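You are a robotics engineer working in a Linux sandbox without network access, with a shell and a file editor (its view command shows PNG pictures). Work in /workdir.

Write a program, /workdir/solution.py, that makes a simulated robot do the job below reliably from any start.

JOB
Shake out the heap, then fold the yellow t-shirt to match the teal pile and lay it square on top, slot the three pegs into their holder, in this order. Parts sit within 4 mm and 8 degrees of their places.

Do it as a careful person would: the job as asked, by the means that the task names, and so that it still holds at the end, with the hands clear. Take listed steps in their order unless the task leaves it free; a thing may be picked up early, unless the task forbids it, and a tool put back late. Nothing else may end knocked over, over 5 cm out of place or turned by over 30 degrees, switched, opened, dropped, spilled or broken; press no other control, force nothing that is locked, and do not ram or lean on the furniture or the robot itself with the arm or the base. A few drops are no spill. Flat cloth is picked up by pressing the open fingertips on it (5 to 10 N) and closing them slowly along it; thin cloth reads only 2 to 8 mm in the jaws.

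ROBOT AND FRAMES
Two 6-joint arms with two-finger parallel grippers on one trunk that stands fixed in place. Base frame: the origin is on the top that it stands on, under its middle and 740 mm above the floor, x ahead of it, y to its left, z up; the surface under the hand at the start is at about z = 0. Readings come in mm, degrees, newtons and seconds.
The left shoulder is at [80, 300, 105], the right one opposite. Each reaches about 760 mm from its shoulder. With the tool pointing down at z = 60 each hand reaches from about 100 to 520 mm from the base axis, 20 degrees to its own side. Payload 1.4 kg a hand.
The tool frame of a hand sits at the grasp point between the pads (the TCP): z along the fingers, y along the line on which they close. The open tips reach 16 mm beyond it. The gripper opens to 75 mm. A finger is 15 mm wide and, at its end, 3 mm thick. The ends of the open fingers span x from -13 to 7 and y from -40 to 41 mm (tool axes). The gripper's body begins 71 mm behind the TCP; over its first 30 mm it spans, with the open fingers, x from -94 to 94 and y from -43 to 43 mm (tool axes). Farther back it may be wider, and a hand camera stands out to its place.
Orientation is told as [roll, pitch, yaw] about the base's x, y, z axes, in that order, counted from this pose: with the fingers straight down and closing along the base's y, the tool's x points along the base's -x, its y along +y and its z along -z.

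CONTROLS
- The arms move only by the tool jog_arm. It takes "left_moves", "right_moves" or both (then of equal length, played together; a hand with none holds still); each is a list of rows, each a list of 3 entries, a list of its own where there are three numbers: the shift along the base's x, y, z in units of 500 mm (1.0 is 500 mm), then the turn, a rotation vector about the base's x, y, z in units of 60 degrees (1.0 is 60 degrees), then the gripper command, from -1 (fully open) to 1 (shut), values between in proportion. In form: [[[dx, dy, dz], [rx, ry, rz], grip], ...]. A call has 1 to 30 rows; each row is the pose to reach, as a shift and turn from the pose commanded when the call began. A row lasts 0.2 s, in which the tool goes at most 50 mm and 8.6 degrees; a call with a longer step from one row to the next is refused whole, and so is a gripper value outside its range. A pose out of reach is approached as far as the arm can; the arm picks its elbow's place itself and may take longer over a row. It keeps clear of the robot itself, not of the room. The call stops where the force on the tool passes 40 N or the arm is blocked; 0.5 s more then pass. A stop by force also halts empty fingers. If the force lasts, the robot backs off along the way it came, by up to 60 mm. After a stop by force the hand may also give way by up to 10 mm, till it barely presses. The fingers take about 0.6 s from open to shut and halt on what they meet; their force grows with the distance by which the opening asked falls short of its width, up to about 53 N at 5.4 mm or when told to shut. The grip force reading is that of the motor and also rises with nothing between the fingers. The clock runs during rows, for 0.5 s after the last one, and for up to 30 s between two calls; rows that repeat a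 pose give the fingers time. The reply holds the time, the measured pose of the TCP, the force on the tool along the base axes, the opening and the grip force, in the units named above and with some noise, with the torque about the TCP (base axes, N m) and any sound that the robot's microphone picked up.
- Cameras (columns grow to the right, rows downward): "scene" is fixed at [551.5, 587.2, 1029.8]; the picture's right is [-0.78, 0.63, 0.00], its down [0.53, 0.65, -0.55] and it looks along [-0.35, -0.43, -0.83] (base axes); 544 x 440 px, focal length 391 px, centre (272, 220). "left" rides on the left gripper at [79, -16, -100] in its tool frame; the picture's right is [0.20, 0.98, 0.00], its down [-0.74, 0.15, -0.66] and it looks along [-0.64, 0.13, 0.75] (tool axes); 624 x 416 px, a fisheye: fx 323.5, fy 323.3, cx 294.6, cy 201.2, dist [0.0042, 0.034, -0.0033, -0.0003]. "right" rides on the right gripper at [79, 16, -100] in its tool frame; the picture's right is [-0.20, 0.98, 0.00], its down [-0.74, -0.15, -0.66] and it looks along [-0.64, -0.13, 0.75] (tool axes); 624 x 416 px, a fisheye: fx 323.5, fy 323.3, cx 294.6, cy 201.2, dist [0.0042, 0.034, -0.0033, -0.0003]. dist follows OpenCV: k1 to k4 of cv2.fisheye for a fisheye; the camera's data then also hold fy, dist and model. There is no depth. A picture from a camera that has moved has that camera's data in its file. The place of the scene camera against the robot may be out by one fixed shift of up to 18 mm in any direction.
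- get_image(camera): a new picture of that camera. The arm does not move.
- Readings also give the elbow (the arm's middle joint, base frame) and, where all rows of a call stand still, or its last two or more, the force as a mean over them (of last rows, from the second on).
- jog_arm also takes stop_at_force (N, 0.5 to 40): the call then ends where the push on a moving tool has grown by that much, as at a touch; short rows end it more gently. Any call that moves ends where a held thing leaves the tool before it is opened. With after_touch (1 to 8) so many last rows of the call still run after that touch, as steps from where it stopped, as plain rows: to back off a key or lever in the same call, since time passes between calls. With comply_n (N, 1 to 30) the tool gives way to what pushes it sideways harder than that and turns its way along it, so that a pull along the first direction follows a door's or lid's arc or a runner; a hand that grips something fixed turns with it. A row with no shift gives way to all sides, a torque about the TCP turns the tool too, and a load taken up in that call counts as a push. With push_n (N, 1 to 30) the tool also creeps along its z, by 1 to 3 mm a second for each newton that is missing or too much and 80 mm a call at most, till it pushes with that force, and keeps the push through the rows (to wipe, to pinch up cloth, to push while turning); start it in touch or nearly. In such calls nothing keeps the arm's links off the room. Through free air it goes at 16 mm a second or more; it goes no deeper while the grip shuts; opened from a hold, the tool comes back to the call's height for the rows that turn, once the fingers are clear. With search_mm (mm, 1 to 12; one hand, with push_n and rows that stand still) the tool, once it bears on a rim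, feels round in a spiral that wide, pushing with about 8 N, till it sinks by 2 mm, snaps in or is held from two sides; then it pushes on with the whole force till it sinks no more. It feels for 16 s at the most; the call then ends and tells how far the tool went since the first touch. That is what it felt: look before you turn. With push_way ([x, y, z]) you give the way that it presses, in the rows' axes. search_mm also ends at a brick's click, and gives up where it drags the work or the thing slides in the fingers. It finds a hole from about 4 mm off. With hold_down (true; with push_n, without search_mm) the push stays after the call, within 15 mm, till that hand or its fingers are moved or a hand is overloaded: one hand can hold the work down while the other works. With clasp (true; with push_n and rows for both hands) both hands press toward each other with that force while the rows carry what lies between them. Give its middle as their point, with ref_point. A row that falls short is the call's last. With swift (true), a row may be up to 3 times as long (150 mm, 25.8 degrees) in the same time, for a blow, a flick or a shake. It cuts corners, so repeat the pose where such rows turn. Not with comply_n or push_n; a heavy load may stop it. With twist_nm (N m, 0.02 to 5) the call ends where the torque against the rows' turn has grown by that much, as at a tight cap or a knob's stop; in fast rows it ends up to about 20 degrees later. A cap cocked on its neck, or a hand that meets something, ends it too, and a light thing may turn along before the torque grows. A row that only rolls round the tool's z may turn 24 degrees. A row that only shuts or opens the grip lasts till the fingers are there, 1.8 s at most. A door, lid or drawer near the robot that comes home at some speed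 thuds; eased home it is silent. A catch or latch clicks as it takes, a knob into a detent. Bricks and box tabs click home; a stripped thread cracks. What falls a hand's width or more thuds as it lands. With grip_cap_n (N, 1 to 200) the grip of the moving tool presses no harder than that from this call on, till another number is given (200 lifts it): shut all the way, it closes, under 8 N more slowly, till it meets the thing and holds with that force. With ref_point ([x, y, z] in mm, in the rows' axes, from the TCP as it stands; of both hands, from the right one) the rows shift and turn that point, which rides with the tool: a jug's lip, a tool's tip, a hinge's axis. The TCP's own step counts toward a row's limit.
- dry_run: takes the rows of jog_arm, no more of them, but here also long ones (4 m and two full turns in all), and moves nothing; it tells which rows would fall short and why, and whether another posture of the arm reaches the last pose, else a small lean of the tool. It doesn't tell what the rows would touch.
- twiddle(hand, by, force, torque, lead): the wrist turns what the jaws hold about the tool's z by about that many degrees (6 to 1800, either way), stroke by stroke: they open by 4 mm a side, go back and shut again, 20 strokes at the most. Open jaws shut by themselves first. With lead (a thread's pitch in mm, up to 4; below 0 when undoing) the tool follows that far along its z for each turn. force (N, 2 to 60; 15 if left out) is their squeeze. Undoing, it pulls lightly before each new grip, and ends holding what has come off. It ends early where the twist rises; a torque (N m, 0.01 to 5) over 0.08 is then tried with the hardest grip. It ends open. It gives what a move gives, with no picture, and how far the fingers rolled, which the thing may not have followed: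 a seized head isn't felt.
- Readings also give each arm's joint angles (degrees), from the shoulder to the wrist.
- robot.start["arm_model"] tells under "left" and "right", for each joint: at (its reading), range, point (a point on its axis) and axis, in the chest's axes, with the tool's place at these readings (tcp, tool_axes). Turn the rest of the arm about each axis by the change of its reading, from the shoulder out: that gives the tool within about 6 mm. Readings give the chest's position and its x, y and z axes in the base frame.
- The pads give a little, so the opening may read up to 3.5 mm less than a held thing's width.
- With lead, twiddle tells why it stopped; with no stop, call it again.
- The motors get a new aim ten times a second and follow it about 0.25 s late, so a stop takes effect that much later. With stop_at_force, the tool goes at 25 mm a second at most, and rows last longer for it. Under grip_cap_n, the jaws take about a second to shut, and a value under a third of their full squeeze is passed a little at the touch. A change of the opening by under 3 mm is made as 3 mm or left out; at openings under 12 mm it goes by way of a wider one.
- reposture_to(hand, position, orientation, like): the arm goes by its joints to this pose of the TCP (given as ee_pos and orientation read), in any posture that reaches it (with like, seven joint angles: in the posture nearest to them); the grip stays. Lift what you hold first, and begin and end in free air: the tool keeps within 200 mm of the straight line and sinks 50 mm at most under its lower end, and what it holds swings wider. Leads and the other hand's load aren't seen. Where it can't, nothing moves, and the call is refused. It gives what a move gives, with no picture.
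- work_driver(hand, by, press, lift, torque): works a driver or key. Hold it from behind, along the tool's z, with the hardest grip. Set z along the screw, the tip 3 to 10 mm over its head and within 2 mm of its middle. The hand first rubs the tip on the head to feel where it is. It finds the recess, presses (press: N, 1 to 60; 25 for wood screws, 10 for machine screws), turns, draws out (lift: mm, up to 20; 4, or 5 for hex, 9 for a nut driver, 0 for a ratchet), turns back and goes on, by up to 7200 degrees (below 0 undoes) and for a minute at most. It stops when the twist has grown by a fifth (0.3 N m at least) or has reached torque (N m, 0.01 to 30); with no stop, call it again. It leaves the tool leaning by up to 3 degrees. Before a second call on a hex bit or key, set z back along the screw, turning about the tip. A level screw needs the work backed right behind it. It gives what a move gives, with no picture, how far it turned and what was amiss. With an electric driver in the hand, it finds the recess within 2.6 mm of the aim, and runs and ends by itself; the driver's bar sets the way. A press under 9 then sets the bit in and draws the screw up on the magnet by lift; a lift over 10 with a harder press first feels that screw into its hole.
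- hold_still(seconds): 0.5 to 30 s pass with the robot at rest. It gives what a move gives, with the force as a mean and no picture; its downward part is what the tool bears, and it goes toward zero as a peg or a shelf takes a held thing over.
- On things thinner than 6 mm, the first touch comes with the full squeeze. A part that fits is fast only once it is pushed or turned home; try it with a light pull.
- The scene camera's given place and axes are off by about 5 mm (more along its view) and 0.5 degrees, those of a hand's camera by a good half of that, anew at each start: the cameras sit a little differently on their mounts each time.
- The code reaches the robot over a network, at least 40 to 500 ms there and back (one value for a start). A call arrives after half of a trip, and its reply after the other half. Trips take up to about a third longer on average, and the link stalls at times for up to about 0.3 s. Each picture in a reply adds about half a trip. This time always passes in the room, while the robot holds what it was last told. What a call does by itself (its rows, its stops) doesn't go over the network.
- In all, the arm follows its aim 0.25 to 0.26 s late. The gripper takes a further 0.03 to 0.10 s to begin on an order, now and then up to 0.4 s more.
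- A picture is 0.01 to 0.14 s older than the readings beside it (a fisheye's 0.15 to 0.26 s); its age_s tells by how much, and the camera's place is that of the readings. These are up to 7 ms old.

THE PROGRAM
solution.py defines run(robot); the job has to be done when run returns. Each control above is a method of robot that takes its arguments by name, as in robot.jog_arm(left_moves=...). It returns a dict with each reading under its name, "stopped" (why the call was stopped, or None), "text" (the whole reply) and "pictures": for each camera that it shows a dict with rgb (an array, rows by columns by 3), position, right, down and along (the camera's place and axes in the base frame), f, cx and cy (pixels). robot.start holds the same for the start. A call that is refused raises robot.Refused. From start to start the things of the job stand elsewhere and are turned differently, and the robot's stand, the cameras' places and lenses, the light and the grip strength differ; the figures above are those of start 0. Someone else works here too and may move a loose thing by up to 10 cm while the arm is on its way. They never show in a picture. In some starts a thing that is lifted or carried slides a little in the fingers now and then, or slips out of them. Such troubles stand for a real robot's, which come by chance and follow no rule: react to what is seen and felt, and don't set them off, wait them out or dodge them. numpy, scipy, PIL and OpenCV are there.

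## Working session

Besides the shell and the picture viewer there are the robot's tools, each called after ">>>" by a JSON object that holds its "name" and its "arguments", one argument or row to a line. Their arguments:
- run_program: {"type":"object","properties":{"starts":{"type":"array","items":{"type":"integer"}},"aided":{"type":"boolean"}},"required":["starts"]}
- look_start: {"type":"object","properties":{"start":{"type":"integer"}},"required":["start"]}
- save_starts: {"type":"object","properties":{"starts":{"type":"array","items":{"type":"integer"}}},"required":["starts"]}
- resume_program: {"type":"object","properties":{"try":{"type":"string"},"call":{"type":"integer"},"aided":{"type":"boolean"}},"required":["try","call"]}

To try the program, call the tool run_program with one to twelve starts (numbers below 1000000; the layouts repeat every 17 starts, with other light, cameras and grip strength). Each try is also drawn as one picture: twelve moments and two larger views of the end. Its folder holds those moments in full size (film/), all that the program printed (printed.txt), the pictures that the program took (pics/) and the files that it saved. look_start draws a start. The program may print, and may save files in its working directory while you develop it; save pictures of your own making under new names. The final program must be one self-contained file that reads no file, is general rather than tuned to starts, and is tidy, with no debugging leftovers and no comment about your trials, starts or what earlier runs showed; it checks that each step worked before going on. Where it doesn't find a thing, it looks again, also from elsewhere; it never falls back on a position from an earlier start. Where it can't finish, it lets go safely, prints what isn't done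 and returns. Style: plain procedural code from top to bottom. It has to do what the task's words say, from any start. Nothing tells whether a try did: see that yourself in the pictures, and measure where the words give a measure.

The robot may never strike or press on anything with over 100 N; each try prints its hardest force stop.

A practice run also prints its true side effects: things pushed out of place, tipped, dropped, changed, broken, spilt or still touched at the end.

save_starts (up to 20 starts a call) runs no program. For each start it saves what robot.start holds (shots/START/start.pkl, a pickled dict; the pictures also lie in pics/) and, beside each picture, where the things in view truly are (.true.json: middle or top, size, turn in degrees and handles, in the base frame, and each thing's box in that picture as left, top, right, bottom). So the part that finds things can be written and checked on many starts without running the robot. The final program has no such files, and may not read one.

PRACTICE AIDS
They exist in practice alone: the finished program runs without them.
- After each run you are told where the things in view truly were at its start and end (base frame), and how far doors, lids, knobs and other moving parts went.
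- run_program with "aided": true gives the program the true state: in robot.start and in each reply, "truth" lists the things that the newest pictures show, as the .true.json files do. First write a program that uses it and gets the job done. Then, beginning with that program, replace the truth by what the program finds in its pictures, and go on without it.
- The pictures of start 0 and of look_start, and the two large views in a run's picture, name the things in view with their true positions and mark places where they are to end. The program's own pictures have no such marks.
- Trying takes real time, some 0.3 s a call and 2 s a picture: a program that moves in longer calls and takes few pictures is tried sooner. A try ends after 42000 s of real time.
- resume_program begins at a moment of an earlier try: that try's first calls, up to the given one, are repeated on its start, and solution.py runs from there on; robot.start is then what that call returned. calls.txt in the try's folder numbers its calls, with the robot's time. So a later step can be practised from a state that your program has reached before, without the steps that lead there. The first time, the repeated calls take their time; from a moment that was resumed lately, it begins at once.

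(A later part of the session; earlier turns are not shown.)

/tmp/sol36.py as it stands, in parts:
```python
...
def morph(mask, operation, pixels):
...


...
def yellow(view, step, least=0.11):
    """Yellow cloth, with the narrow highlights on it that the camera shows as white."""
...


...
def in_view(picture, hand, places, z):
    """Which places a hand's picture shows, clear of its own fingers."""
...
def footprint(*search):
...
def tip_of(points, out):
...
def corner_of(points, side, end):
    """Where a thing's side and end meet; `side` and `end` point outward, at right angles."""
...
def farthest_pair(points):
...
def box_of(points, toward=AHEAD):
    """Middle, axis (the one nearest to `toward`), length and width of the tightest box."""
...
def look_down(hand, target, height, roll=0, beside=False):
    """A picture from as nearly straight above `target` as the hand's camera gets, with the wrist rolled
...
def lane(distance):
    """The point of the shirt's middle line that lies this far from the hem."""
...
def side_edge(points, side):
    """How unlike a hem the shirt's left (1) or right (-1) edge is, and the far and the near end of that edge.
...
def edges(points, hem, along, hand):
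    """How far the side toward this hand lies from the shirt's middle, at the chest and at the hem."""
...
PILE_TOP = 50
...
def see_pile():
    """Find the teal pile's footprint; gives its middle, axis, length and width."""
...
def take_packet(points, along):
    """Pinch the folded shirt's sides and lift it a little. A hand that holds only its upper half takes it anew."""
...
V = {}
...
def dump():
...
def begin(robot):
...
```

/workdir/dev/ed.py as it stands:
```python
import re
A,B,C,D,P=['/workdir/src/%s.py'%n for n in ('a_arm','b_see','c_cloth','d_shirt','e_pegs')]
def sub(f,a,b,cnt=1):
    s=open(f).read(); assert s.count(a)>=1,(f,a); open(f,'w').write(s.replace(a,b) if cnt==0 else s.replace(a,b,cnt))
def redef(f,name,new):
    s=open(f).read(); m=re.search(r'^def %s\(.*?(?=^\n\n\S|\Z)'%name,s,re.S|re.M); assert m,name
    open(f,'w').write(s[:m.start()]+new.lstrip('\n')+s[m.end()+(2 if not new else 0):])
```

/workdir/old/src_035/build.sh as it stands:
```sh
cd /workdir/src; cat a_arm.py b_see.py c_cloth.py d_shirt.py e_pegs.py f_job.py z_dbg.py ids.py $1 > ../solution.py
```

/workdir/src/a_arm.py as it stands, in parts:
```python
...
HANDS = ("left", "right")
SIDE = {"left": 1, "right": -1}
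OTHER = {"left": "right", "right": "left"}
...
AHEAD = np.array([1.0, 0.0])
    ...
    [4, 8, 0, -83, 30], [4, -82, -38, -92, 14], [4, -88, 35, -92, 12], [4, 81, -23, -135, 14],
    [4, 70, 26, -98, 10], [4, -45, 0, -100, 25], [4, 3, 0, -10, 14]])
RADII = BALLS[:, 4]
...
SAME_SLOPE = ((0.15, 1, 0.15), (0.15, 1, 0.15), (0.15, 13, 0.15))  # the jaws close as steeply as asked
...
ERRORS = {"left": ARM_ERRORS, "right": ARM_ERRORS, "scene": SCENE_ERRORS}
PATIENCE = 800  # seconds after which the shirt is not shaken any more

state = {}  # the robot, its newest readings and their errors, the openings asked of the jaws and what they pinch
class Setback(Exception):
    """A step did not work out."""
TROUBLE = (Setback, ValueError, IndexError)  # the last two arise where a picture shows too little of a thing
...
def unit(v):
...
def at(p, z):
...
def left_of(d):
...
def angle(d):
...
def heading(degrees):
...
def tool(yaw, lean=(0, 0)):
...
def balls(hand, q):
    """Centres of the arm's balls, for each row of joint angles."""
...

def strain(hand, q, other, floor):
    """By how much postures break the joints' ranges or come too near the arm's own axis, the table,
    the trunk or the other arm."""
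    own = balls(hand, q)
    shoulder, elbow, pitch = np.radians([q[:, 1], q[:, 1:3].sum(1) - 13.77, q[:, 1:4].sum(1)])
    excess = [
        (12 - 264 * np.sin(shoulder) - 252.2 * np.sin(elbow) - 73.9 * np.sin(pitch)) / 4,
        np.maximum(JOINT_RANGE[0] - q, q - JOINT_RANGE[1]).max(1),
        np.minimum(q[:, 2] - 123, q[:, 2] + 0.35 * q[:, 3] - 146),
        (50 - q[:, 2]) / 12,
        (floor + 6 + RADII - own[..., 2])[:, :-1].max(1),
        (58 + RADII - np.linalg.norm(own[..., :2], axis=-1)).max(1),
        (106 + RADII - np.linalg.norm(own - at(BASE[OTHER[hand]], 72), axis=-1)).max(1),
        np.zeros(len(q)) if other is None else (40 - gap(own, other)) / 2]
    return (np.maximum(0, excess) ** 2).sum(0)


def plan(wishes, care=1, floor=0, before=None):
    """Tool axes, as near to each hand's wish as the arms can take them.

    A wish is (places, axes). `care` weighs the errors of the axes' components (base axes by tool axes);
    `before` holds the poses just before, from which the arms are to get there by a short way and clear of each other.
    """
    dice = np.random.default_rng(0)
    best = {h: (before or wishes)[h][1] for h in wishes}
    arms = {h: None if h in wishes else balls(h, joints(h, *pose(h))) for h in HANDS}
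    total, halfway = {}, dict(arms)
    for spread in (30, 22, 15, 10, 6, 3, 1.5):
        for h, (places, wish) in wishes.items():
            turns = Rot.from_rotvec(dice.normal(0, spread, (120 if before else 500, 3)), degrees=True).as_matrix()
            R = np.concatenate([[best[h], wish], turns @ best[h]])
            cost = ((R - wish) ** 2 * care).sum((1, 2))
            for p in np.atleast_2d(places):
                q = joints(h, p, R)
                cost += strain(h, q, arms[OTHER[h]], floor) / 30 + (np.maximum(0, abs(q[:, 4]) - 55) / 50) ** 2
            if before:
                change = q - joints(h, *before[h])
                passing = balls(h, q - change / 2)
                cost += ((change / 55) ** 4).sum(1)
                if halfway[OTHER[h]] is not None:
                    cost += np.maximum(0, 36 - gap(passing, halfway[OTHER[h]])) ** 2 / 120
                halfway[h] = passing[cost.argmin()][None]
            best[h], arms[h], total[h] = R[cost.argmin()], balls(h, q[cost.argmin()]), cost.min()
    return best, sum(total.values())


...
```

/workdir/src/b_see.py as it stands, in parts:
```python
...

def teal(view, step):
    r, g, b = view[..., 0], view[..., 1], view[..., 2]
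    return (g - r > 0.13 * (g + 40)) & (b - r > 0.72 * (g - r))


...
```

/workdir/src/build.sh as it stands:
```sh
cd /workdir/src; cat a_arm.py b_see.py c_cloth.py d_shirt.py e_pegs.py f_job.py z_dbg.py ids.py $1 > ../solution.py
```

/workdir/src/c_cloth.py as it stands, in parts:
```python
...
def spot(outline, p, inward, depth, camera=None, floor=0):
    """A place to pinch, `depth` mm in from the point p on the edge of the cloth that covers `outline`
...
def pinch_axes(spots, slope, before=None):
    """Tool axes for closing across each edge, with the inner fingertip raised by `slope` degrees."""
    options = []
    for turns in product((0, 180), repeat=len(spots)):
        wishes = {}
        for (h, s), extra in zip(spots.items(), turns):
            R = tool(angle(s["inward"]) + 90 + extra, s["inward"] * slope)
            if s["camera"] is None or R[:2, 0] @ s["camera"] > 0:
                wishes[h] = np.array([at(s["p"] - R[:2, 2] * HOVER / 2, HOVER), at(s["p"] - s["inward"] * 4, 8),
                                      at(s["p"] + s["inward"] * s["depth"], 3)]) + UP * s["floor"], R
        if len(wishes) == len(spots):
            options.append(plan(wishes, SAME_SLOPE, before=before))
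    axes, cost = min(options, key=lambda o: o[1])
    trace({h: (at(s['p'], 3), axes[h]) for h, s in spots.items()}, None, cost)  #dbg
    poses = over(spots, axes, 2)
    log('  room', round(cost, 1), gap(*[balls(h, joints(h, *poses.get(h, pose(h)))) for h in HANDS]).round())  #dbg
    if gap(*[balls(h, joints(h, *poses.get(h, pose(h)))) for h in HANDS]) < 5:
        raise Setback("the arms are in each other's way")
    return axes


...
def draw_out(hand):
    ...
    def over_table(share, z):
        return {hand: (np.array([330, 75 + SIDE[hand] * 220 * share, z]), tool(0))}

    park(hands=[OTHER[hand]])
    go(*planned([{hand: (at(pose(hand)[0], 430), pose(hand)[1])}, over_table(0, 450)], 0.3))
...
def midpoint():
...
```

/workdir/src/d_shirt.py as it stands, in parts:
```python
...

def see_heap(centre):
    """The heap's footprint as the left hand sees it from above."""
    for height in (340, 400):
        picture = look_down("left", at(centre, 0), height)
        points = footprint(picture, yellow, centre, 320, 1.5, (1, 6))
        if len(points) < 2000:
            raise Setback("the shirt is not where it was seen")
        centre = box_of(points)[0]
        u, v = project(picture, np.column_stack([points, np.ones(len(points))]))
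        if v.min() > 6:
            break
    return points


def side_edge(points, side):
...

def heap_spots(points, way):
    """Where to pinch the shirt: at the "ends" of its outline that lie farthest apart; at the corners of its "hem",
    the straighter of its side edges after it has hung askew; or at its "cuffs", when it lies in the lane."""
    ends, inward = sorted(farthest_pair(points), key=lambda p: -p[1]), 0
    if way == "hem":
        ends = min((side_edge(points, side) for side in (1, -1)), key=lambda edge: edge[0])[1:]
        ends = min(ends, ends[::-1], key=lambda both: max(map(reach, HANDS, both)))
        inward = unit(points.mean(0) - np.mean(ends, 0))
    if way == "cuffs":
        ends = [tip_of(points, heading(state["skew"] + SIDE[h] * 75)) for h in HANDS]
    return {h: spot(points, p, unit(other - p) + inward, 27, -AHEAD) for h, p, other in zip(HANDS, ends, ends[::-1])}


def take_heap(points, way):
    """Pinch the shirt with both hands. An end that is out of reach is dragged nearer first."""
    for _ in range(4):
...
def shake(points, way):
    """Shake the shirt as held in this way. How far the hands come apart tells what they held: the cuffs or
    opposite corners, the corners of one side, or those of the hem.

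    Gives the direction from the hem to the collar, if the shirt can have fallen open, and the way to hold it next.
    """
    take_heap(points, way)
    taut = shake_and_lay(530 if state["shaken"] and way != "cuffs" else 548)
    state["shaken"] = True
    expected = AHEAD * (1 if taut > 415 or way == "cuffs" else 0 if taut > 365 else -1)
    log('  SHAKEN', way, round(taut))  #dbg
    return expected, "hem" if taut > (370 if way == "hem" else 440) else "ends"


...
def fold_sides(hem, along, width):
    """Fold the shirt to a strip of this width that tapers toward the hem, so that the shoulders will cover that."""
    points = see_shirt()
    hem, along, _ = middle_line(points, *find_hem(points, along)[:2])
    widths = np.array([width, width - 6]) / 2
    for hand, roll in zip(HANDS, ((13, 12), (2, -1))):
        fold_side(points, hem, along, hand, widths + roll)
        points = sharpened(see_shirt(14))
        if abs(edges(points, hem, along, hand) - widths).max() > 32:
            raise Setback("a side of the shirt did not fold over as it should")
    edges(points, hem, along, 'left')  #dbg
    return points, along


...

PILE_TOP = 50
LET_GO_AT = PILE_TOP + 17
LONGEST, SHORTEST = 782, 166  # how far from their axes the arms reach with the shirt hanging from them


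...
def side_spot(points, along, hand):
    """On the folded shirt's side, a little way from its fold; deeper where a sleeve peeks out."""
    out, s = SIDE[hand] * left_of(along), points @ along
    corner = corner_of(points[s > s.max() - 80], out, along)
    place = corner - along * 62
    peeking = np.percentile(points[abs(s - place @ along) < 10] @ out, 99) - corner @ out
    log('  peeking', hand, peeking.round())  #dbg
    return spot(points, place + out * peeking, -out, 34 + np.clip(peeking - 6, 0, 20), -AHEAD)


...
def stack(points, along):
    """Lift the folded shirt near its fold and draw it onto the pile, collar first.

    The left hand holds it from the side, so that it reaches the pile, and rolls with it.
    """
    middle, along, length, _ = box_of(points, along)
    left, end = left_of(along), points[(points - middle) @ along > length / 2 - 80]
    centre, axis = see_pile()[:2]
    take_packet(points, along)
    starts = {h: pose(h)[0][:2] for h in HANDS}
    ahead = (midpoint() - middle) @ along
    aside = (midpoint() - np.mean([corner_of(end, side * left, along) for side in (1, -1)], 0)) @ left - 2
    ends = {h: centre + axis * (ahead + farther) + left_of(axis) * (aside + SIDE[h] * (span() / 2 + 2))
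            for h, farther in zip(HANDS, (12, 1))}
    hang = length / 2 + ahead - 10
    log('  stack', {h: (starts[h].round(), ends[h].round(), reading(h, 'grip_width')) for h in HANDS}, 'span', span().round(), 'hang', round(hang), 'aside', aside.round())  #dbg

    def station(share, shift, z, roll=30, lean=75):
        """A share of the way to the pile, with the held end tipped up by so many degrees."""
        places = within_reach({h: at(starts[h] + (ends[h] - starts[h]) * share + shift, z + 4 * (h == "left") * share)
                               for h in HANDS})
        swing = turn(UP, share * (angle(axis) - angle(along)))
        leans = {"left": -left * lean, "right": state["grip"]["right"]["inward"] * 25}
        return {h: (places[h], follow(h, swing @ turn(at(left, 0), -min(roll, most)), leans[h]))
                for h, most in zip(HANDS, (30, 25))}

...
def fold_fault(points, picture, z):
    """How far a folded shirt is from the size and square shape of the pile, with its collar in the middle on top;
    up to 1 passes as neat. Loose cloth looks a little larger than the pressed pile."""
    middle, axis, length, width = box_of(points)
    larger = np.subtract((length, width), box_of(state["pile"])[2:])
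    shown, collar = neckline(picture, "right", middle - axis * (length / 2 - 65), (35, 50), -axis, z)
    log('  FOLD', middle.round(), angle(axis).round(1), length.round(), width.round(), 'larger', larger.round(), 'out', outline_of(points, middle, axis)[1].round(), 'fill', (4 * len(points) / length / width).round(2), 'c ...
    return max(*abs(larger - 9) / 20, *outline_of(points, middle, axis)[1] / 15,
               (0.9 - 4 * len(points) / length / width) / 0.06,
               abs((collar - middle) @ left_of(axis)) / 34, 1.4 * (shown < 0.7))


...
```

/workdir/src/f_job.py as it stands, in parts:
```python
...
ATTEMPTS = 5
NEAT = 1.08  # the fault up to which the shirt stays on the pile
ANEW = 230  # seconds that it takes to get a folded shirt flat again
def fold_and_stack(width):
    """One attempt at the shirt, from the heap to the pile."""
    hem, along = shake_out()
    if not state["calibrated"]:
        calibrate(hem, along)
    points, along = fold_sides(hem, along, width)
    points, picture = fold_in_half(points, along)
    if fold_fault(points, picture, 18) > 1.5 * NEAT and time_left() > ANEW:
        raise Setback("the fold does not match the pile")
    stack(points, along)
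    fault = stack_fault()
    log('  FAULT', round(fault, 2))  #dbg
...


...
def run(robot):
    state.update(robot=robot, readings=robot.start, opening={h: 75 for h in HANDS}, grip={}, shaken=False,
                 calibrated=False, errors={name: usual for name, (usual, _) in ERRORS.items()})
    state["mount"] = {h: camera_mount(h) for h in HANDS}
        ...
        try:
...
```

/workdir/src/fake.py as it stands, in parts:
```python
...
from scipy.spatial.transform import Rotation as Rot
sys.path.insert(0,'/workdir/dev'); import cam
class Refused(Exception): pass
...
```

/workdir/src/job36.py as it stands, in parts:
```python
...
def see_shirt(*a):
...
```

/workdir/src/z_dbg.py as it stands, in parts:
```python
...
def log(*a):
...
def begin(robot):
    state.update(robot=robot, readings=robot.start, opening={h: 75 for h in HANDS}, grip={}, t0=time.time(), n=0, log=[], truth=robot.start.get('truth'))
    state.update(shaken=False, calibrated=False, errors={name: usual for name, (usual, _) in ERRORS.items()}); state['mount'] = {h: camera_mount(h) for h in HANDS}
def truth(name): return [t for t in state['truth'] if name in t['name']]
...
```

View /tmp/a.png

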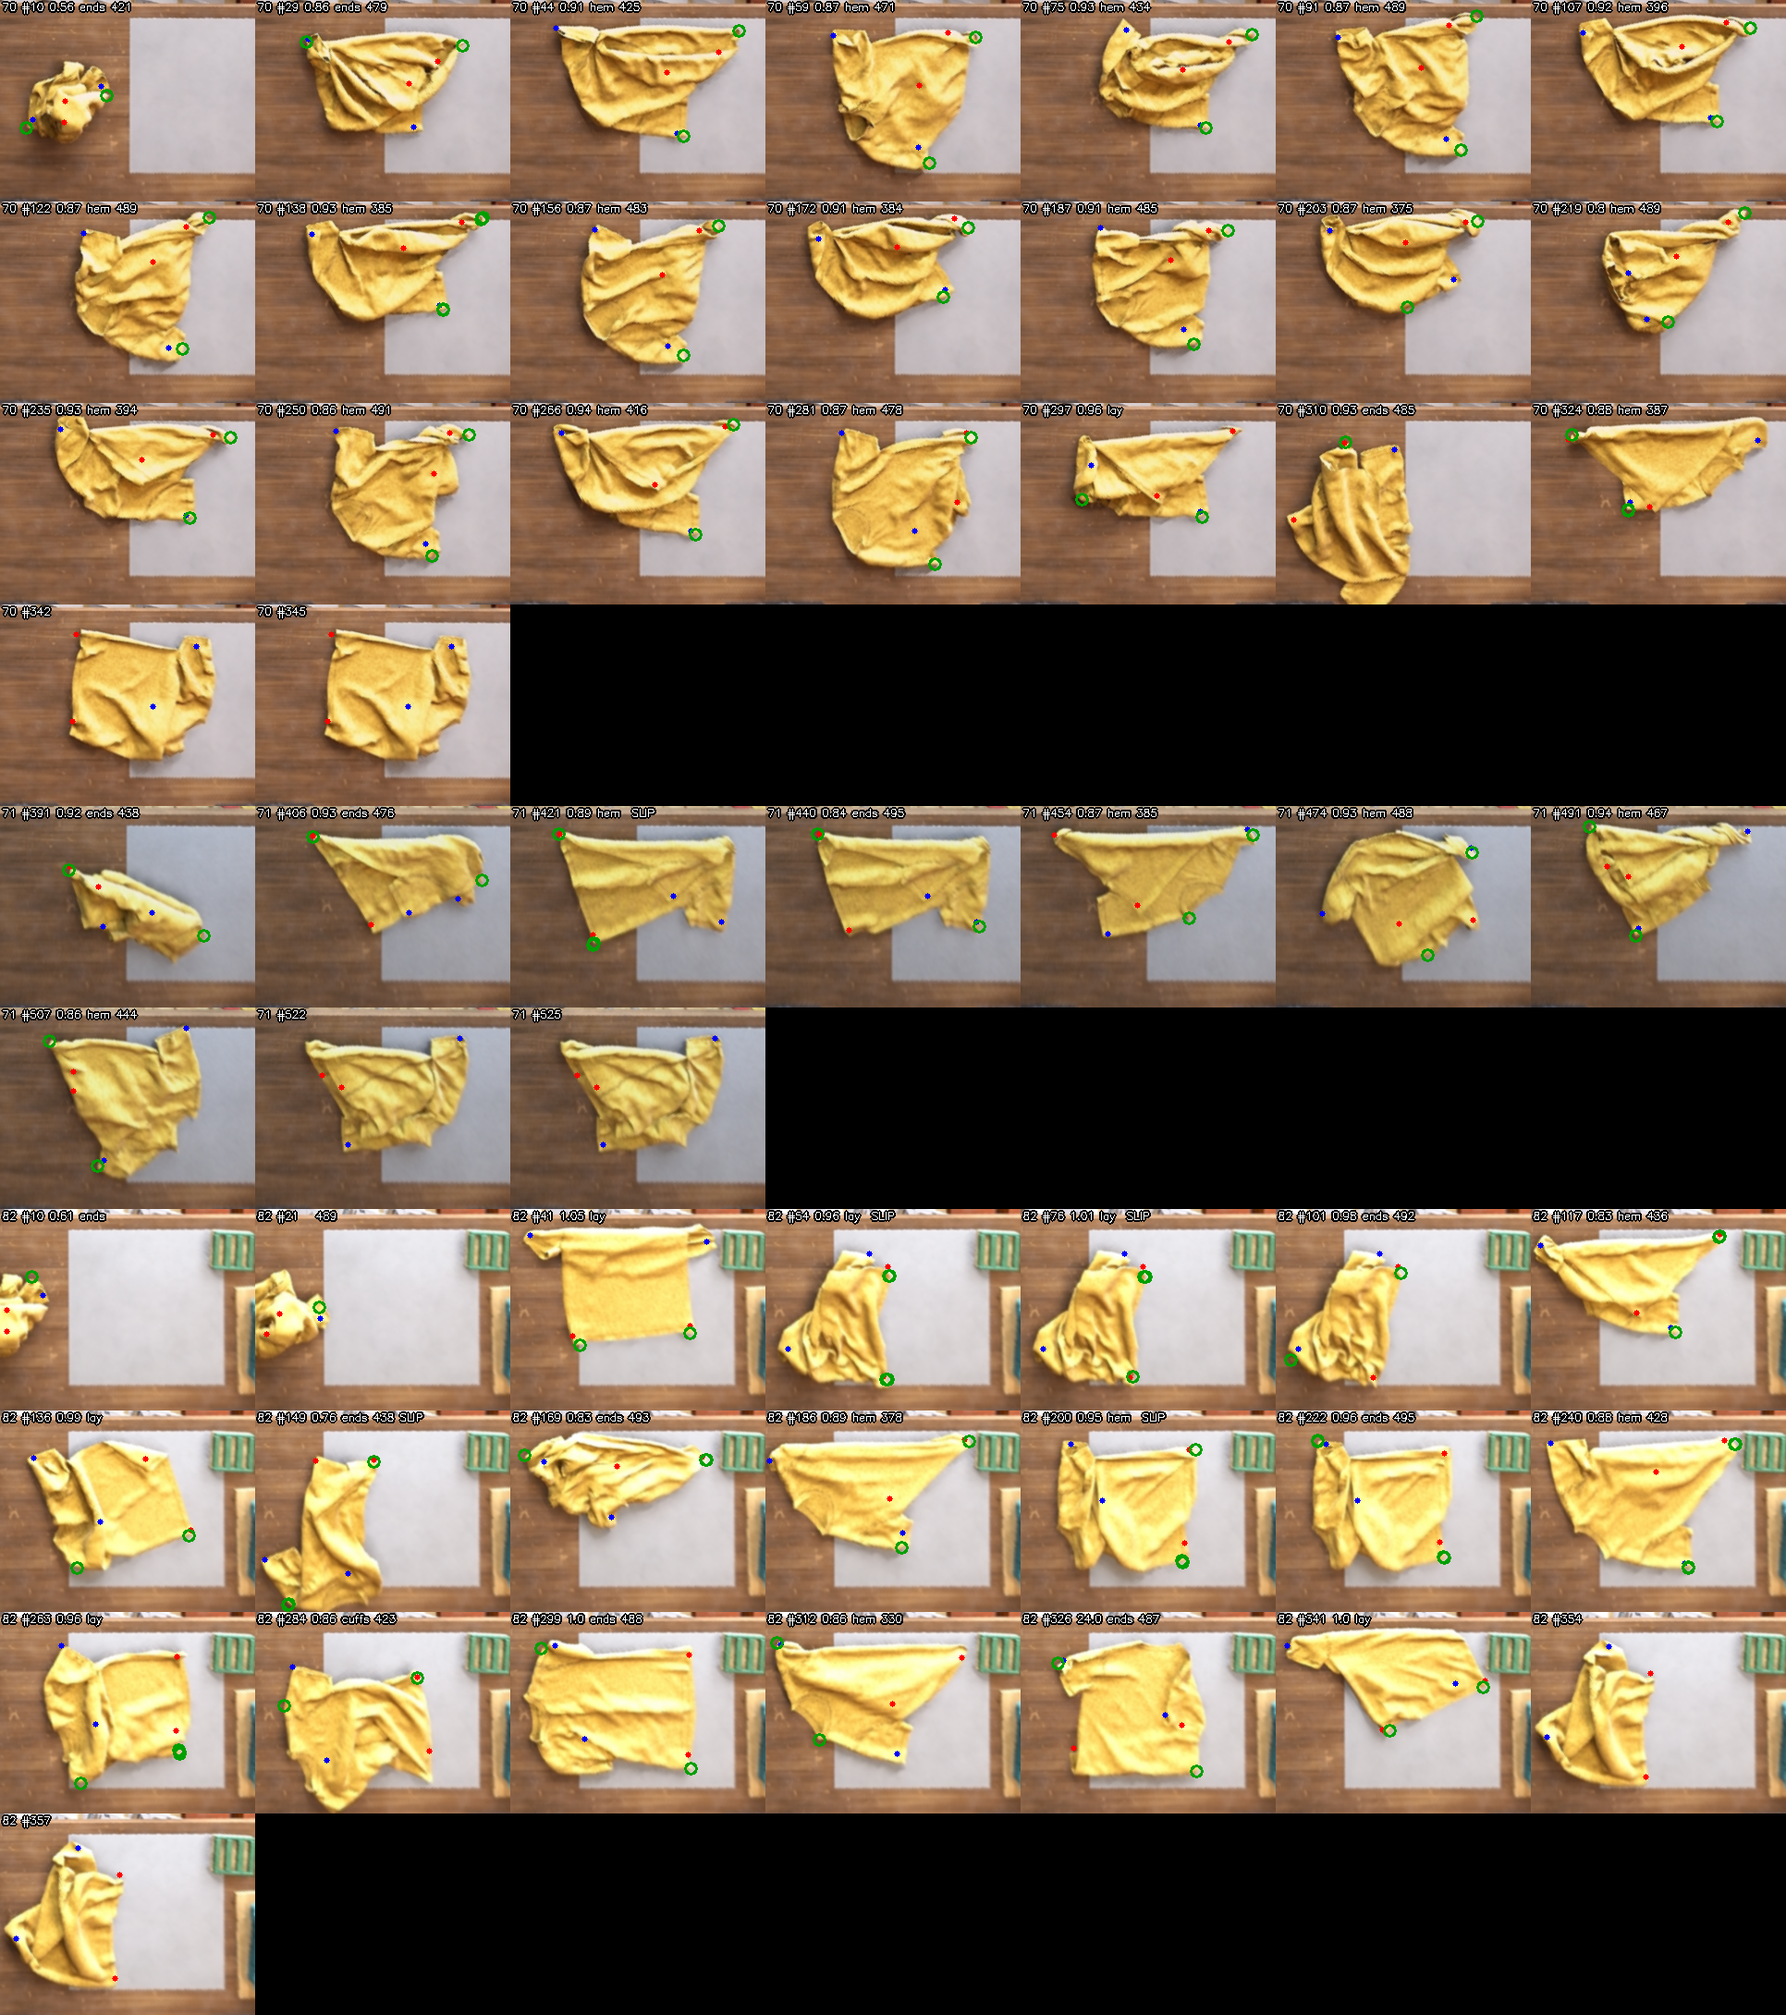

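```bash
cd /workdir; cat > /tmp/fx.py <<'EOF'
import sys; sys.path.insert(0,'/workdir/dev')
from ed import *
F='/workdir/src/f_job.py'
# 2 pitch limit
sub(A,"[4, 70, 26, -98, 10], [4, -45, 0, -100, 25], [4, 3, 0, -10, 14]])","[4, 70, 26, -98, 10], [4, 86, 0, -100, 14], [4, -45, 0, -100, 25], [4, 3, 0, -10, 14]])")
# 3 pile
sub(A,"PATIENCE = 800","PILE_TOP = 50\nPATIENCE = 800")
sub(D,"PILE_TOP = 50\n","")
sub(A,'''def strain(hand, q, other, floor):
    """By how much postures break the joints' ranges or come too near the arm's own axis, the table,
    the trunk or the other arm."""
    own = balls(hand, q)
''','''def strain(hand, q, other, floor, pile=None):
    """By how much postures break the joints' ranges or come too near the arm's own axis, the table,
    the trunk, the other arm or the pile (its middle, axis, length and width)."""
    own = balls(hand, q)
    if pile:
        outside = abs((own[..., :2] - pile[0]) @ np.column_stack([pile[1], left_of(pile[1])])) - np.divide(pile[2:], 2)
        floor = np.clip(60 - 2 * outside.max(-1), floor, PILE_TOP)
''')
sub(A,"def plan(wishes, care=1, floor=0, before=None):","def plan(wishes, care=1, floor=0, before=None, pile=None):")
sub(A,"cost += strain(h, q, arms[OTHER[h]], floor) / 30 +","cost += strain(h, q, arms[OTHER[h]], floor, pile) / 30 +")
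sub(C,"plan(wishes, SAME_SLOPE, before=before)",'plan(wishes, SAME_SLOPE, before=before, pile=box_of(state["pile"]))')
sub(C,'''        return {hand: (np.array([330, 75 + SIDE[hand] * 220 * share, z]), tool(0))}

''','''        return {hand: (np.array([330, 75 + aside + SIDE[hand] * (220 - aside) * share, z]), tool(0))}

    aside = 4 * state["skew"]
''')
sub(F,"grip={}, shaken=False,\n                 calibrated=False,","grip={}, skew=0,\n                 shaken=False, calibrated=False,")
sub('/workdir/src/z_dbg.py',"state.update(shaken=False,","state.update(skew=0, shaken=False,")
# 1 heap
redef(D,'see_heap','''
def see_heap(centre):
    """The heap's footprint as the left hand sees it from above, across the dark creases in it."""
    for _ in range(2):
        picture = look_down("left", at(centre, 0), 390, beside=True)
        points = footprint(picture, creased_yellow, centre, 320, 1.5, (1, 6))
        if len(points) < 2000:
            raise Setback("the shirt is not where it was seen")
        centre, hull = box_of(points)[0], cv2.convexHull(np.float32(points)).reshape(1, -1, 2)
        log('  heap', centre.round(), 'eye', picture['position'].round(), angle(np.subtract(*sorted(farthest_pair(points), key=lambda p: -p[1]))).round(), in_view(picture, "left", centre + 1.06 * (hull - centre), 1).mean().round(2))  #dbg
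        if in_view(picture, "left", centre + 1.06 * (hull - centre), 1).all():
            break
    return points
''')
sub(B,'def teal(view, step):','''def creased_yellow(view, step):
    return morph(yellow(view, step), cv2.MORPH_CLOSE, 12 / step)


def teal(view, step):''')
# 4 cycle breaker
redef(D,'heap_spots','''
def heap_spots(points, way):
    """Where to pinch the shirt: at the "ends" of its outline that lie farthest apart; at the corners of its "hem",
    the straighter of its side edges after it has hung askew; "across" from the near one of these corners
    to the far end of the other side; or at its "cuffs", when it lies in the lane."""
    ends, inward = sorted(farthest_pair(points), key=lambda p: -p[1]), 0
    if way in ("hem", "hem again", "across"):
        (_, far, near), (_, opposite, _) = sorted((side_edge(points, side) for side in (1, -1)), key=lambda e: e[0])
        ends = (opposite if way == "across" else far), near
        ends = min(ends, ends[::-1], key=lambda both: max(map(reach, HANDS, both)))
        inward = unit(points.mean(0) - np.mean(ends, 0)) * (way != "across")
    if way == "cuffs":
        ends = [tip_of(points, heading(state["skew"] + SIDE[h] * 75)) for h in HANDS]
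    return {h: spot(points, p, unit(other - p) + inward, 27, -AHEAD) for h, p, other in zip(HANDS, ends, ends[::-1])}
''')
sub(D,'''    return expected, "hem" if taut > (370 if way == "hem" else 440) else "ends"''','''    longest, next_way = {"hem": (370, "hem again"), "hem again": (370, "across")}.get(way, (440, "hem"))
    return expected, next_way if taut > longest else "ends"''')
# 5 narrow folds
sub(D,'''        if abs(edges(points, hem, along, hand) - widths).max() > 32:
            raise Setback("a side of the shirt did not fold over as it should")
''','''        found = edges(points, hem, along, hand)
        if abs(found - widths).max() > 32:
            raise Setback("a side of the shirt did not fold over as it should")
        widths += 0.8 * np.maximum(0, widths + 3 - found)
''')
sub(D,'''so that the shoulders will cover that."""
    points = see_shirt()''','''so that the shoulders will cover that.
    The second side makes up for what the first has come out too narrow."""
    points = see_shirt()''')
sub(D,"LET_GO_AT = PILE_TOP + 17\n","LET_GO_AT = PILE_TOP + 17\nFROM_FOLD = 62  # how far from its fold the folded shirt is held\n")
sub(D,"place = corner - along * 62","place = corner - along * FROM_FOLD")
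sub(D,'''    centre, axis = see_pile()[:2]
    take_packet(points, along)''','''    centre, axis, pile_length, _ = see_pile()
    take_packet(points, along)''')
sub(D,'''    ahead = (midpoint() - middle) @ along
    aside = (midpoint() - np.mean([corner_of(end, side * left, along) for side in (1, -1)], 0)) @ left - 2
''','''    meant = np.mean([corner_of(end, side * left, along) for side in (1, -1)], 0) - along * FROM_FOLD
    off = 0.42 * (midpoint() - meant)  # for the greater part the shirt has shifted along with the fingers
    ahead, aside = pile_length / 2 - FROM_FOLD + 1 + off @ along, 1 + off @ left
''')
sub(D,"    hang = length / 2 + ahead - 10\n","    hang = pile_length / 2 + ahead - 8\n")
sub(D,"'aside', aside.round())  #dbg\n\n    def station","'aside', aside.round(), 'off', off.round(), 'pile', round(pile_length))  #dbg\n\n    def station")
# 6 thresholds
sub(D,"(0.9 - 4 * len(points) / length / width) / 0.06","(0.9 - 4 * len(points) / length / width) / 0.075")
sub(F,"NEAT = 1.08","NEAT = 1.15")
sub(F,"> 1.5 * NEAT and","> 1.4 * NEAT and")
EOF
python /tmp/fx.py; cat src/fake.py | head -120; grep -n "pile hand" runs/038_start7[1367]/log.txt | cut -c1-120
```

```text
import pickle, json, numpy as np, sys, os, cv2, time
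from scipy.spatial.transform import Rotation as Rot
sys.path.insert(0,'/workdir/dev'); import cam
class Refused(Exception): pass
def sym(pts,x0,y0): return np.array([(x0+s,y0+t) for t,s in pts]+[(x0+s,y0-t) for t,s in pts[::-1]],float)
FLAT=[(160,0),(160,262),(205,258),(242,338),(135,395),(55,428),(0,410)]
def rect(c,yaw,l,w):
    u=np.array([np.cos(np.radians(yaw)),np.sin(np.radians(yaw))]); v=np.array([-u[1],u[0]])
    return np.array([np.array(c[:2])+u*a*l/2+v*b*w/2 for a,b in((1,1),(1,-1),(-1,-1),(-1,1))])
class Fake:
    Refused=Refused
    def __init__(s,i,ns):
        s.ns=ns; s.start=pickle.load(open(f'/workdir/shots/{i}/start.pkl','rb'))
        s.T=s.start['truth']=json.load(open(f'/workdir/shots/{i}/pics/000_scene.true.json'))['things']
        s.r=dict(s.start); s.r['text']=''; s.bad=[]; s.stage='heap'; s.drag=np.zeros(2); s.hook(); s.shut=False; s.gap=[]
        t=[t for t in s.T if 'teal' in t['name']][0]; s.pile=np.array(t['centre'][:2]); s.yaw=t['yaw']-90
        s.mount={}
        for h in('left','right'):
            p,R=s.pose(h); c=s.start['pictures'][h]; s.mount[h]={k:R.T@(np.array(c[k])-(p if k=='position' else 0)) for k in('position','right','down','along')}
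        dice=np.random.default_rng(i); s.err={k:u+dice.normal(size=len(u))*sd for k,(u,sd) in ns['ERRORS'].items()}
    def pose(s,h): return np.array(s.r[h+'_ee_pos']),Rot.from_euler('xyz',s.r[h+'_orientation'],degrees=True).as_matrix()@np.diag([-1.,1,-1])
    def shirt(s):
        V=s.ns['V']; sk=s.ns['state'].get('skew',0); y=8*sk; k=s.stage
        if k=='heap': return np.array([t for t in s.T if 'yellow' in t['name']][0]['corners'])[:,:2]+s.drag,0,2
        if k=='s1': return sym([(158,0),(158,250),(200,240),(245,315)],240,y),0,2
        if k=='cross': return sym(FLAT,0,0)@np.array([[0,1],[-1,0]])+[310,24],0,2
        y=0; hx=V.get('hemx',160); P=sym(FLAT,0,0); T=lambda P: P@s.ns['turn'](s.ns['UP'],sk)[:2,:2].T+s.ns['lane'](0)
        if k=='flat':
            if not hasattr(s,'spread'): P[:,1]=np.clip(P[:,1],-205,205)
            return T(P),0,2
        sg=1 if V.get('order',['left'])[0]=='left' else -1; P[:,1]=y+sg*np.minimum(sg*(P[:,1]-y),94)
        if k=='f1': return T(P),0,3
        P[:,1]=np.clip(P[:,1],y-94,y+94)
        if k=='f2': return T(P),0,3
        if k=='half': return T(rect((80,0),0,220,178)),0,5
        return rect(s.pile,s.yaw,226,188),52,0
    def hook(s):
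        import inspect
        def wrap(name,after):
            f=s.ns[name]
            def g(*a,**k):
                r=f(*a,**k); after([x.function for x in inspect.stack(0)]); return r
            s.ns[name]=g
        def lg(names):
            if 'take' in names: return
            if 'take_heap' in names: s.drag=s.drag+s.ns['pose'](list(s.ns['state']['grip'])[-1])[0][:2]-list(s.ns['state']['grip'].values())[-1]['p']
            for n,k in dict(shake_and_lay='s1',lay_crosswise='cross',lay_in_lane='flat',fold_side='f2' if s.stage=='f1' else 'f1',fold_in_half='half',stack='on',draw_out='s1').items():
                if n in names: s.stage=k
        wrap('let_go',lg)
        s.ns['slot_pegs']=lambda:None; s.ns['neckline']=lambda *a: (3 if s.stage in('half','on') else 0 if s.stage!='s1' or s.ns['V']['A'] else 3,a[2])
    def jog_arm(s,swift=False,**kw):
        r=dict(s.r); n=0; TIP=s.ns['TIP']; tr={}
        for h in('left','right'):
            v=kw.get(h+'_moves'); p0,R0=s.pose(h); tr[h]=[(p0+R0@TIP,R0)]*30
            if not v: continue
            assert 1<=len(v)<=30 and n in(0,len(v)); n=len(v); pl,Rl=p0,R0
            for j,(d,w,g) in enumerate(v):
                p=p0+np.array(d)*500; R=Rot.from_rotvec(np.array(w)*60,degrees=True).as_matrix()@R0
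                k=3 if swift else 1
                assert np.linalg.norm(p-pl)<=50*k and np.degrees(Rot.from_matrix(R@Rl.T).magnitude())<=8.6*k,(h,p,pl,np.degrees(Rot.from_matrix(R@Rl.T).magnitude()))
                q=s.ns['joints'](h,p+R@TIP,R)
                if (q<[-148,-88,24,-88,-88,-118]).any() or (q>[173,118,175,88,88,118]).any() or min(q[2]-127,q[2]+.35*q[3]-150)>0: s.bad.append((r['time_s'],h,p.round().tolist(),q.round().tolist()))
                if h=='right' and kw.get('push_n') and g<0 and (s.stage in('half','on')) and 'push_board' in [x.function for x in __import__('inspect').stack(0)]:
                    d=(p[:2]-s.pile)[1]
                    if abs(d)<114: s.pile=s.pile+[0,d-np.sign(d)*114]
                pl,Rl=p,R; tr[h][j]=(p+R@TIP,R)
            r[h+'_ee_pos']=p.round(2).tolist(); r[h+'_orientation']=Rot.from_matrix(R@np.diag([-1.,1,-1])).as_euler('xyz',degrees=True).round(2).tolist()
            r[h+'_grip_width']=max(4.9 if s.stage=='half' else 3.9,(1-g)*37.5)
        B=[s.ns['balls'](h,np.array([s.ns['joints'](h,*a) for a in tr[h][:n]])) for h in('left','right')]; RAD=s.ns['RADII']
        g=s.ns['gap'](*B).min(); pole=min((np.linalg.norm(b[...,:2],axis=-1)-RAD).min() for b in B); low=min((b[:,:-1,2]-RAD[:-1]).min() for b in B)
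        if g<28 or pole<48 or low<2: s.gap.append((r['time_s'],round(g),round(pole),round(low)))
        shut=min(r['left_grip_width'],r['right_grip_width'])<4
        s.shut=shut
        r['time_s']=round(r['time_s']+n*.2+.7,1); s.r=r
        return r
    def get_image(s,camera):
        c={k:(np.array(v) if isinstance(v,list) else v) for k,v in s.start['pictures'][camera].items()}
        if camera!='scene':
            p,R=s.pose(camera)
            for k,v in s.mount[camera].items(): c[k]=R@v+(p if k=='position' else 0)
        n=s.ns; read=dict(c); eye=np.array(c['position'],float); eff=np.eye(6)
        if camera!='scene': eff=np.vstack([n['twists'](camera,p+R@n['TIP'],R,eye),np.kron(np.eye(2),R.T)])
        tw=s.err[camera]@eff; c=dict(c,position=eye+tw[:3],**{k:n['turn_by'](tw[3:])@c[k] for k in('right','down','along')})
        im=np.zeros_like(c['rgb']); im[:]=(150,105,70); P,z,lay=s.shirt()
        def draw(P,z,col):
            Q=np.concatenate([np.linspace(a,b,30) for a,b in zip(P,np.roll(P,-1,0))])
            cv2.fillPoly(im,[np.clip(cam.project(c,np.c_[Q,np.full(len(Q),z)]),-2e3,2e3).astype(np.int32)],col)
        if z==0:
            for k in(2,6,12,18,24)[:lay]: draw(P,k,(235,190,60))
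        for k in(8,20,30,40,50): draw(rect(s.pile,s.yaw,225,185),k,(70,160,165))
        t=[t for t in s.T if 'holder' in t['name']][0]; draw(rect(t['centre'],t['yaw'],94,100),16,(70,130,90))
        if z: draw(P,z+10,(235,190,60))
        c=dict(read,rgb=im); s.r=dict(s.r,time_s=round(s.r['time_s']+.4,1))
        return {'pictures':{camera:c},'truth':s.T}
    def report(s):
        n=s.ns; tool=n['tool']; out=[]
        uses=[((490,220,3),tool(0)),((490,-20,12),tool(0,(10,-10))),((180,-140,3),tool(0)),((550,75,3),tool(-35,(20,-15))),((165,75,20),tool(-145,(15,-15))),((320,70,3),tool(0,(0,-35))),((345,-420,66),tool(10,(25,-70)))]
        for h in('left','right'):
            for p,R in uses:
                p=np.array(p,float)
                if h=='right':
                    M=np.diag([1,-1,1]); p=M@p; R=M@R@M
                    if p[1]>400: p,R=np.array([370,-560,66.]),tool(-90)
                out.append((s.err[h]-n['state']['errors'][h])[:7]@n['twists'](h,p,R,p)[:,:3])
        print('calibration errors',' '.join(str(o.round().astype(int)) for o in out)); s.out=np.array(out)
    def hold_still(s,seconds): return s.r
if __name__=='__main__':
    import warnings; warnings.simplefilter('ignore')
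    os.makedirs('/tmp/fk',exist_ok=True); os.chdir('/tmp/fk'); os.system('rm -f *.jpg')
    for i in sys.argv[1:]:
        ns={}; exec(compile(open('/workdir/solution.py').read(),'/workdir/solution.py','exec'),ns); t=time.time()
        open('log.txt','w'); f=Fake(int(i),ns); ns.setdefault('V',{})['A']=int(i)%17 in (0,2,3,5,6,7,9,10,11,14); ns['run'](f); f.report(); print('END',i,f.r['time_s'],'cpu %.0f'%(time.time()-t),'bad',list({b[0]:b for b in f.bad}.values())[:12],'gap',f.gap,flush=True); os.system('grep -E "SETBACK|STOP" log.txt|head -3')
runs/038_start71/log.txt:12:  pile hand [ 279.9  -492.71] [1.   0.04] 226.22 184.51
runs/038_start71/log.txt:414:  pile hand [ 267. -500.] [ 1. -0.] 222.0 180.0
runs/038_start73/log.txt:12:  pile hand [ 281.11 -480.68] [ 1.   -0.02] 214.78 176.28
runs/038_start73/log.txt:413:  pile hand [ 282.98 -484.44] [1. 0.] 216.0 176.0
runs/038_start76/log.txt:12:  pile hand [ 264.66 -473.28] [1.   0.09] 220.34 181.46
runs/038_start76/log.txt:368:  pile hand [ 276.63 -464.28] [0.99 0.12] 220.78 181.59
runs/038_start77/log.txt:12:  pile hand [ 286.7  -441.29] [ 1.   -0.07] 214.31 176.12
runs/038_start77/log.txt:541:  pile hand [ 278.78 -450.05] [ 1.   -0.04] 216.02 176.82
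runs/038_start77/log.txt:1030:  pile hand [ 278.6  -450.48] [ 1.   -0.04] 215.93 176.81
```

```bash
cd /workdir; cat > src/job39.py <<'EOF'
class Late(Exception): pass
_see, _run = see_shirt, run
def wall(): return time.time() - state['t0']
def see_shirt(*a):
    p = _see(*a)
    if wall() > GUARD and not a: raise Late()
    return p
def slot_pegs(): pass
GUARD = 1500
def run(robot):
    begin(robot); V.update(trace=0, pegs=0)
    try:
        _run(robot)
    except (*TROUBLE, Late) as e: log('STOPPED', repr(e)); print('STOPPED', repr(e))
    finally: dump()
EOF
sh src/build.sh job39.py; (python src/fake.py 0 2 > /tmp/f1.txt 2>&1 &) ; sed 's#/tmp/fk#/tmp/fk2#g' src/fake.py > /tmp/fake2.py; python /tmp/fake2.py 14 5 2>&1 | cut -c1-400; sleep 5; cut -c1-400 /tmp/f1.txt; grep -E "heap|stack|room" /tmp/fk/log.txt /tmp/fk2/log.txt | grep -v "#" | cut -c1-250; ls runs/013_* | head -20
```

```text
Done: the shirt
Done: the pegs
calibration errors [-1  0  1] [-1  0  1] [-1  1  1] [-1  0  1] [0 1 0] [-1  0  1] [-1  0  0] [-1  1  0] [-1  0  0] [-1  0  0] [-1  1  0] [-1  0  0] [-1  0  0] [0 1 0]
END 14 278.1 cpu 33 bad [(114.3, 'left', [413.0, 97.0, 69.0], [-37.0, 50.0, 49.0, 88.0, 10.0, 26.0]), (170.6, 'left', [423.0, 117.0, 99.0], [-26.0, 44.0, 50.0, 88.0, 5.0, -34.0]), (183.8, 'left', [168.0, -126.0, 72.0], [-79.0, 48.0, 48.0, 89.0, 24.0, -80.0])] gap [(172.9, 24, 104, 59), (174.8, 18, 129, 148)]
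Done: the shirt
Done: the pegs
calibration errors [0 1 5] [0 1 5] [0 1 5] [0 1 5] [0 0 2] [0 0 3] [1 1 7] [0 1 2] [-2  1  2] [-1  0  2] [0 2 2] [0 2 3] [1 2 1] [1 1 2]
END 5 281.6 cpu 34 bad [] gap [(76.1, 42, 46, 58)]
Done: the shirt
Done: the pegs
calibration errors [ 0  0 -1] [ 0  0 -1] [ 0  0 -1] [ 0  1 -1] [-1  0 -2] [ 0  1 -1] [ 0  1 -2] [0 0 2] [-1  0  2] [0 0 2] [-1  0  2] [ 0 -1  0] [ 0 -1  1] [0 1 2]
END 0 286.0 cpu 32 bad [] gap []
Done: the shirt
Done: the pegs
calibration errors [ 0 -1  0] [-1 -1  0] [-1  0  0] [ 0 -1  1] [0 0 0] [-1 -1  0] [-2 -1  1] [ 0  0 -1] [ 0 -1 -1] [ 0  0 -1] [ 1  0 -1] [0 1 0] [0 1 1] [0 0 0]
END 2 299.6 cpu 36 bad [] gap [(85.7, 42, 43, 110), (165.1, 27, 68, 110), (232.8, 26, 242, 43), (235.5, 23, 71, 46), (240.2, 28, 68, 46), (277.3, 21, 71, 93)]
/tmp/fk/log.txt:  heap [299. 147.] eye [335. 241. 390.] 122.0 0.79
/tmp/fk/log.txt:  heap [287. 163.] eye [299. 147. 390.] 116.0 1.0
/tmp/fk/log.txt:  room 0.0 [142.]
/tmp/fk/log.txt:  room 0.2 [115.]
/tmp/fk/log.txt:  room 0.0 [124.]
/tmp/fk/log.txt:  room 0.2 [48.]
/tmp/fk/log.txt:  room 0.3 [44.]
/tmp/fk/log.txt:  room 0.4 [45.]
/tmp/fk/log.txt:  room 0.8 [80.]
/tmp/fk/log.txt:  room 0.7 [51.]
/tmp/fk/log.txt:  room 0.7 [52.]
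/tmp/fk/log.txt:  room 0.2 [51.]
/tmp/fk/log.txt:  room 0.0 [56.]
/tmp/fk/log.txt:  room 0.0 [52.]
/tmp/fk/log.txt:  room 0.1 [88.]
/tmp/fk/log.txt:  room 0.0 [50.]
/tmp/fk/log.txt:  room 0.1 [90.]
/tmp/fk/log.txt:  room 0.1 [77.]
/tmp/fk/log.txt:  room 0.0 [354.]
/tmp/fk/log.txt:  room 0.0 [84.]
/tmp/fk/log.txt:  room 0.0 [82.]
/tmp/fk/log.txt:  stack {'left': (array([289.,  56.]), array([ 352., -460.]), 4.9), 'right': (array([289., -56.]), array([ 341., -576.]), 4.9)} span 112.0 hang 167 aside 2.0 off [2. 1.] pile 234
/tmp/fk2/log.txt:  heap [338. 172.] eye [348. 176. 390.] 116.0 1.0
/tmp/fk2/log.txt:  room 0.0 [142.]
/tmp/fk2/log.txt:  room 0.3 [154.]
/tmp/fk2/log.txt:  room 0.3 [146.]
/tmp/fk2/log.txt:  room 0.4 [76.]
/tmp/fk2/log.txt:  room 1.7 [45.]
/tmp/fk2/log.txt:  room 0.1 [76.]
/tmp/fk2/log.txt:  room 0.0 [54.]
/tmp/fk2/log.txt:  room 0.1 [50.]
/tmp/fk2/log.txt:  room 0.0 [49.]
/tmp/fk2/log.txt:  room 0.1 [89.]
/tmp/fk2/log.txt:  room 0.1 [77.]
/tmp/fk2/log.txt:  room 0.0 [348.]
/tmp/fk2/log.txt:  room 0.0 [348.]
/tmp/fk2/log.txt:  room 0.0 [79.]
/tmp/fk2/log.txt:  room 0.0 [82.]
/tmp/fk2/log.txt:  stack {'left': (array([289.,  55.]), array([ 354., -428.]), 4.9), 'right': (array([286., -57.]), array([ 341., -544.]), 4.9)} span 112.0 hang 165 aside -0.0 off [ 3. -1.] pile 232
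runs/013_start1:
calls.txt
dry.pkl
film.png
log.txt
printed.txt
solution.py

runs/013_start2:
calls.txt
dry.pkl
film.png
log.txt
printed.txt
solution.py

runs/013_start3:
calls.txt
dry.pkl
film.png
```

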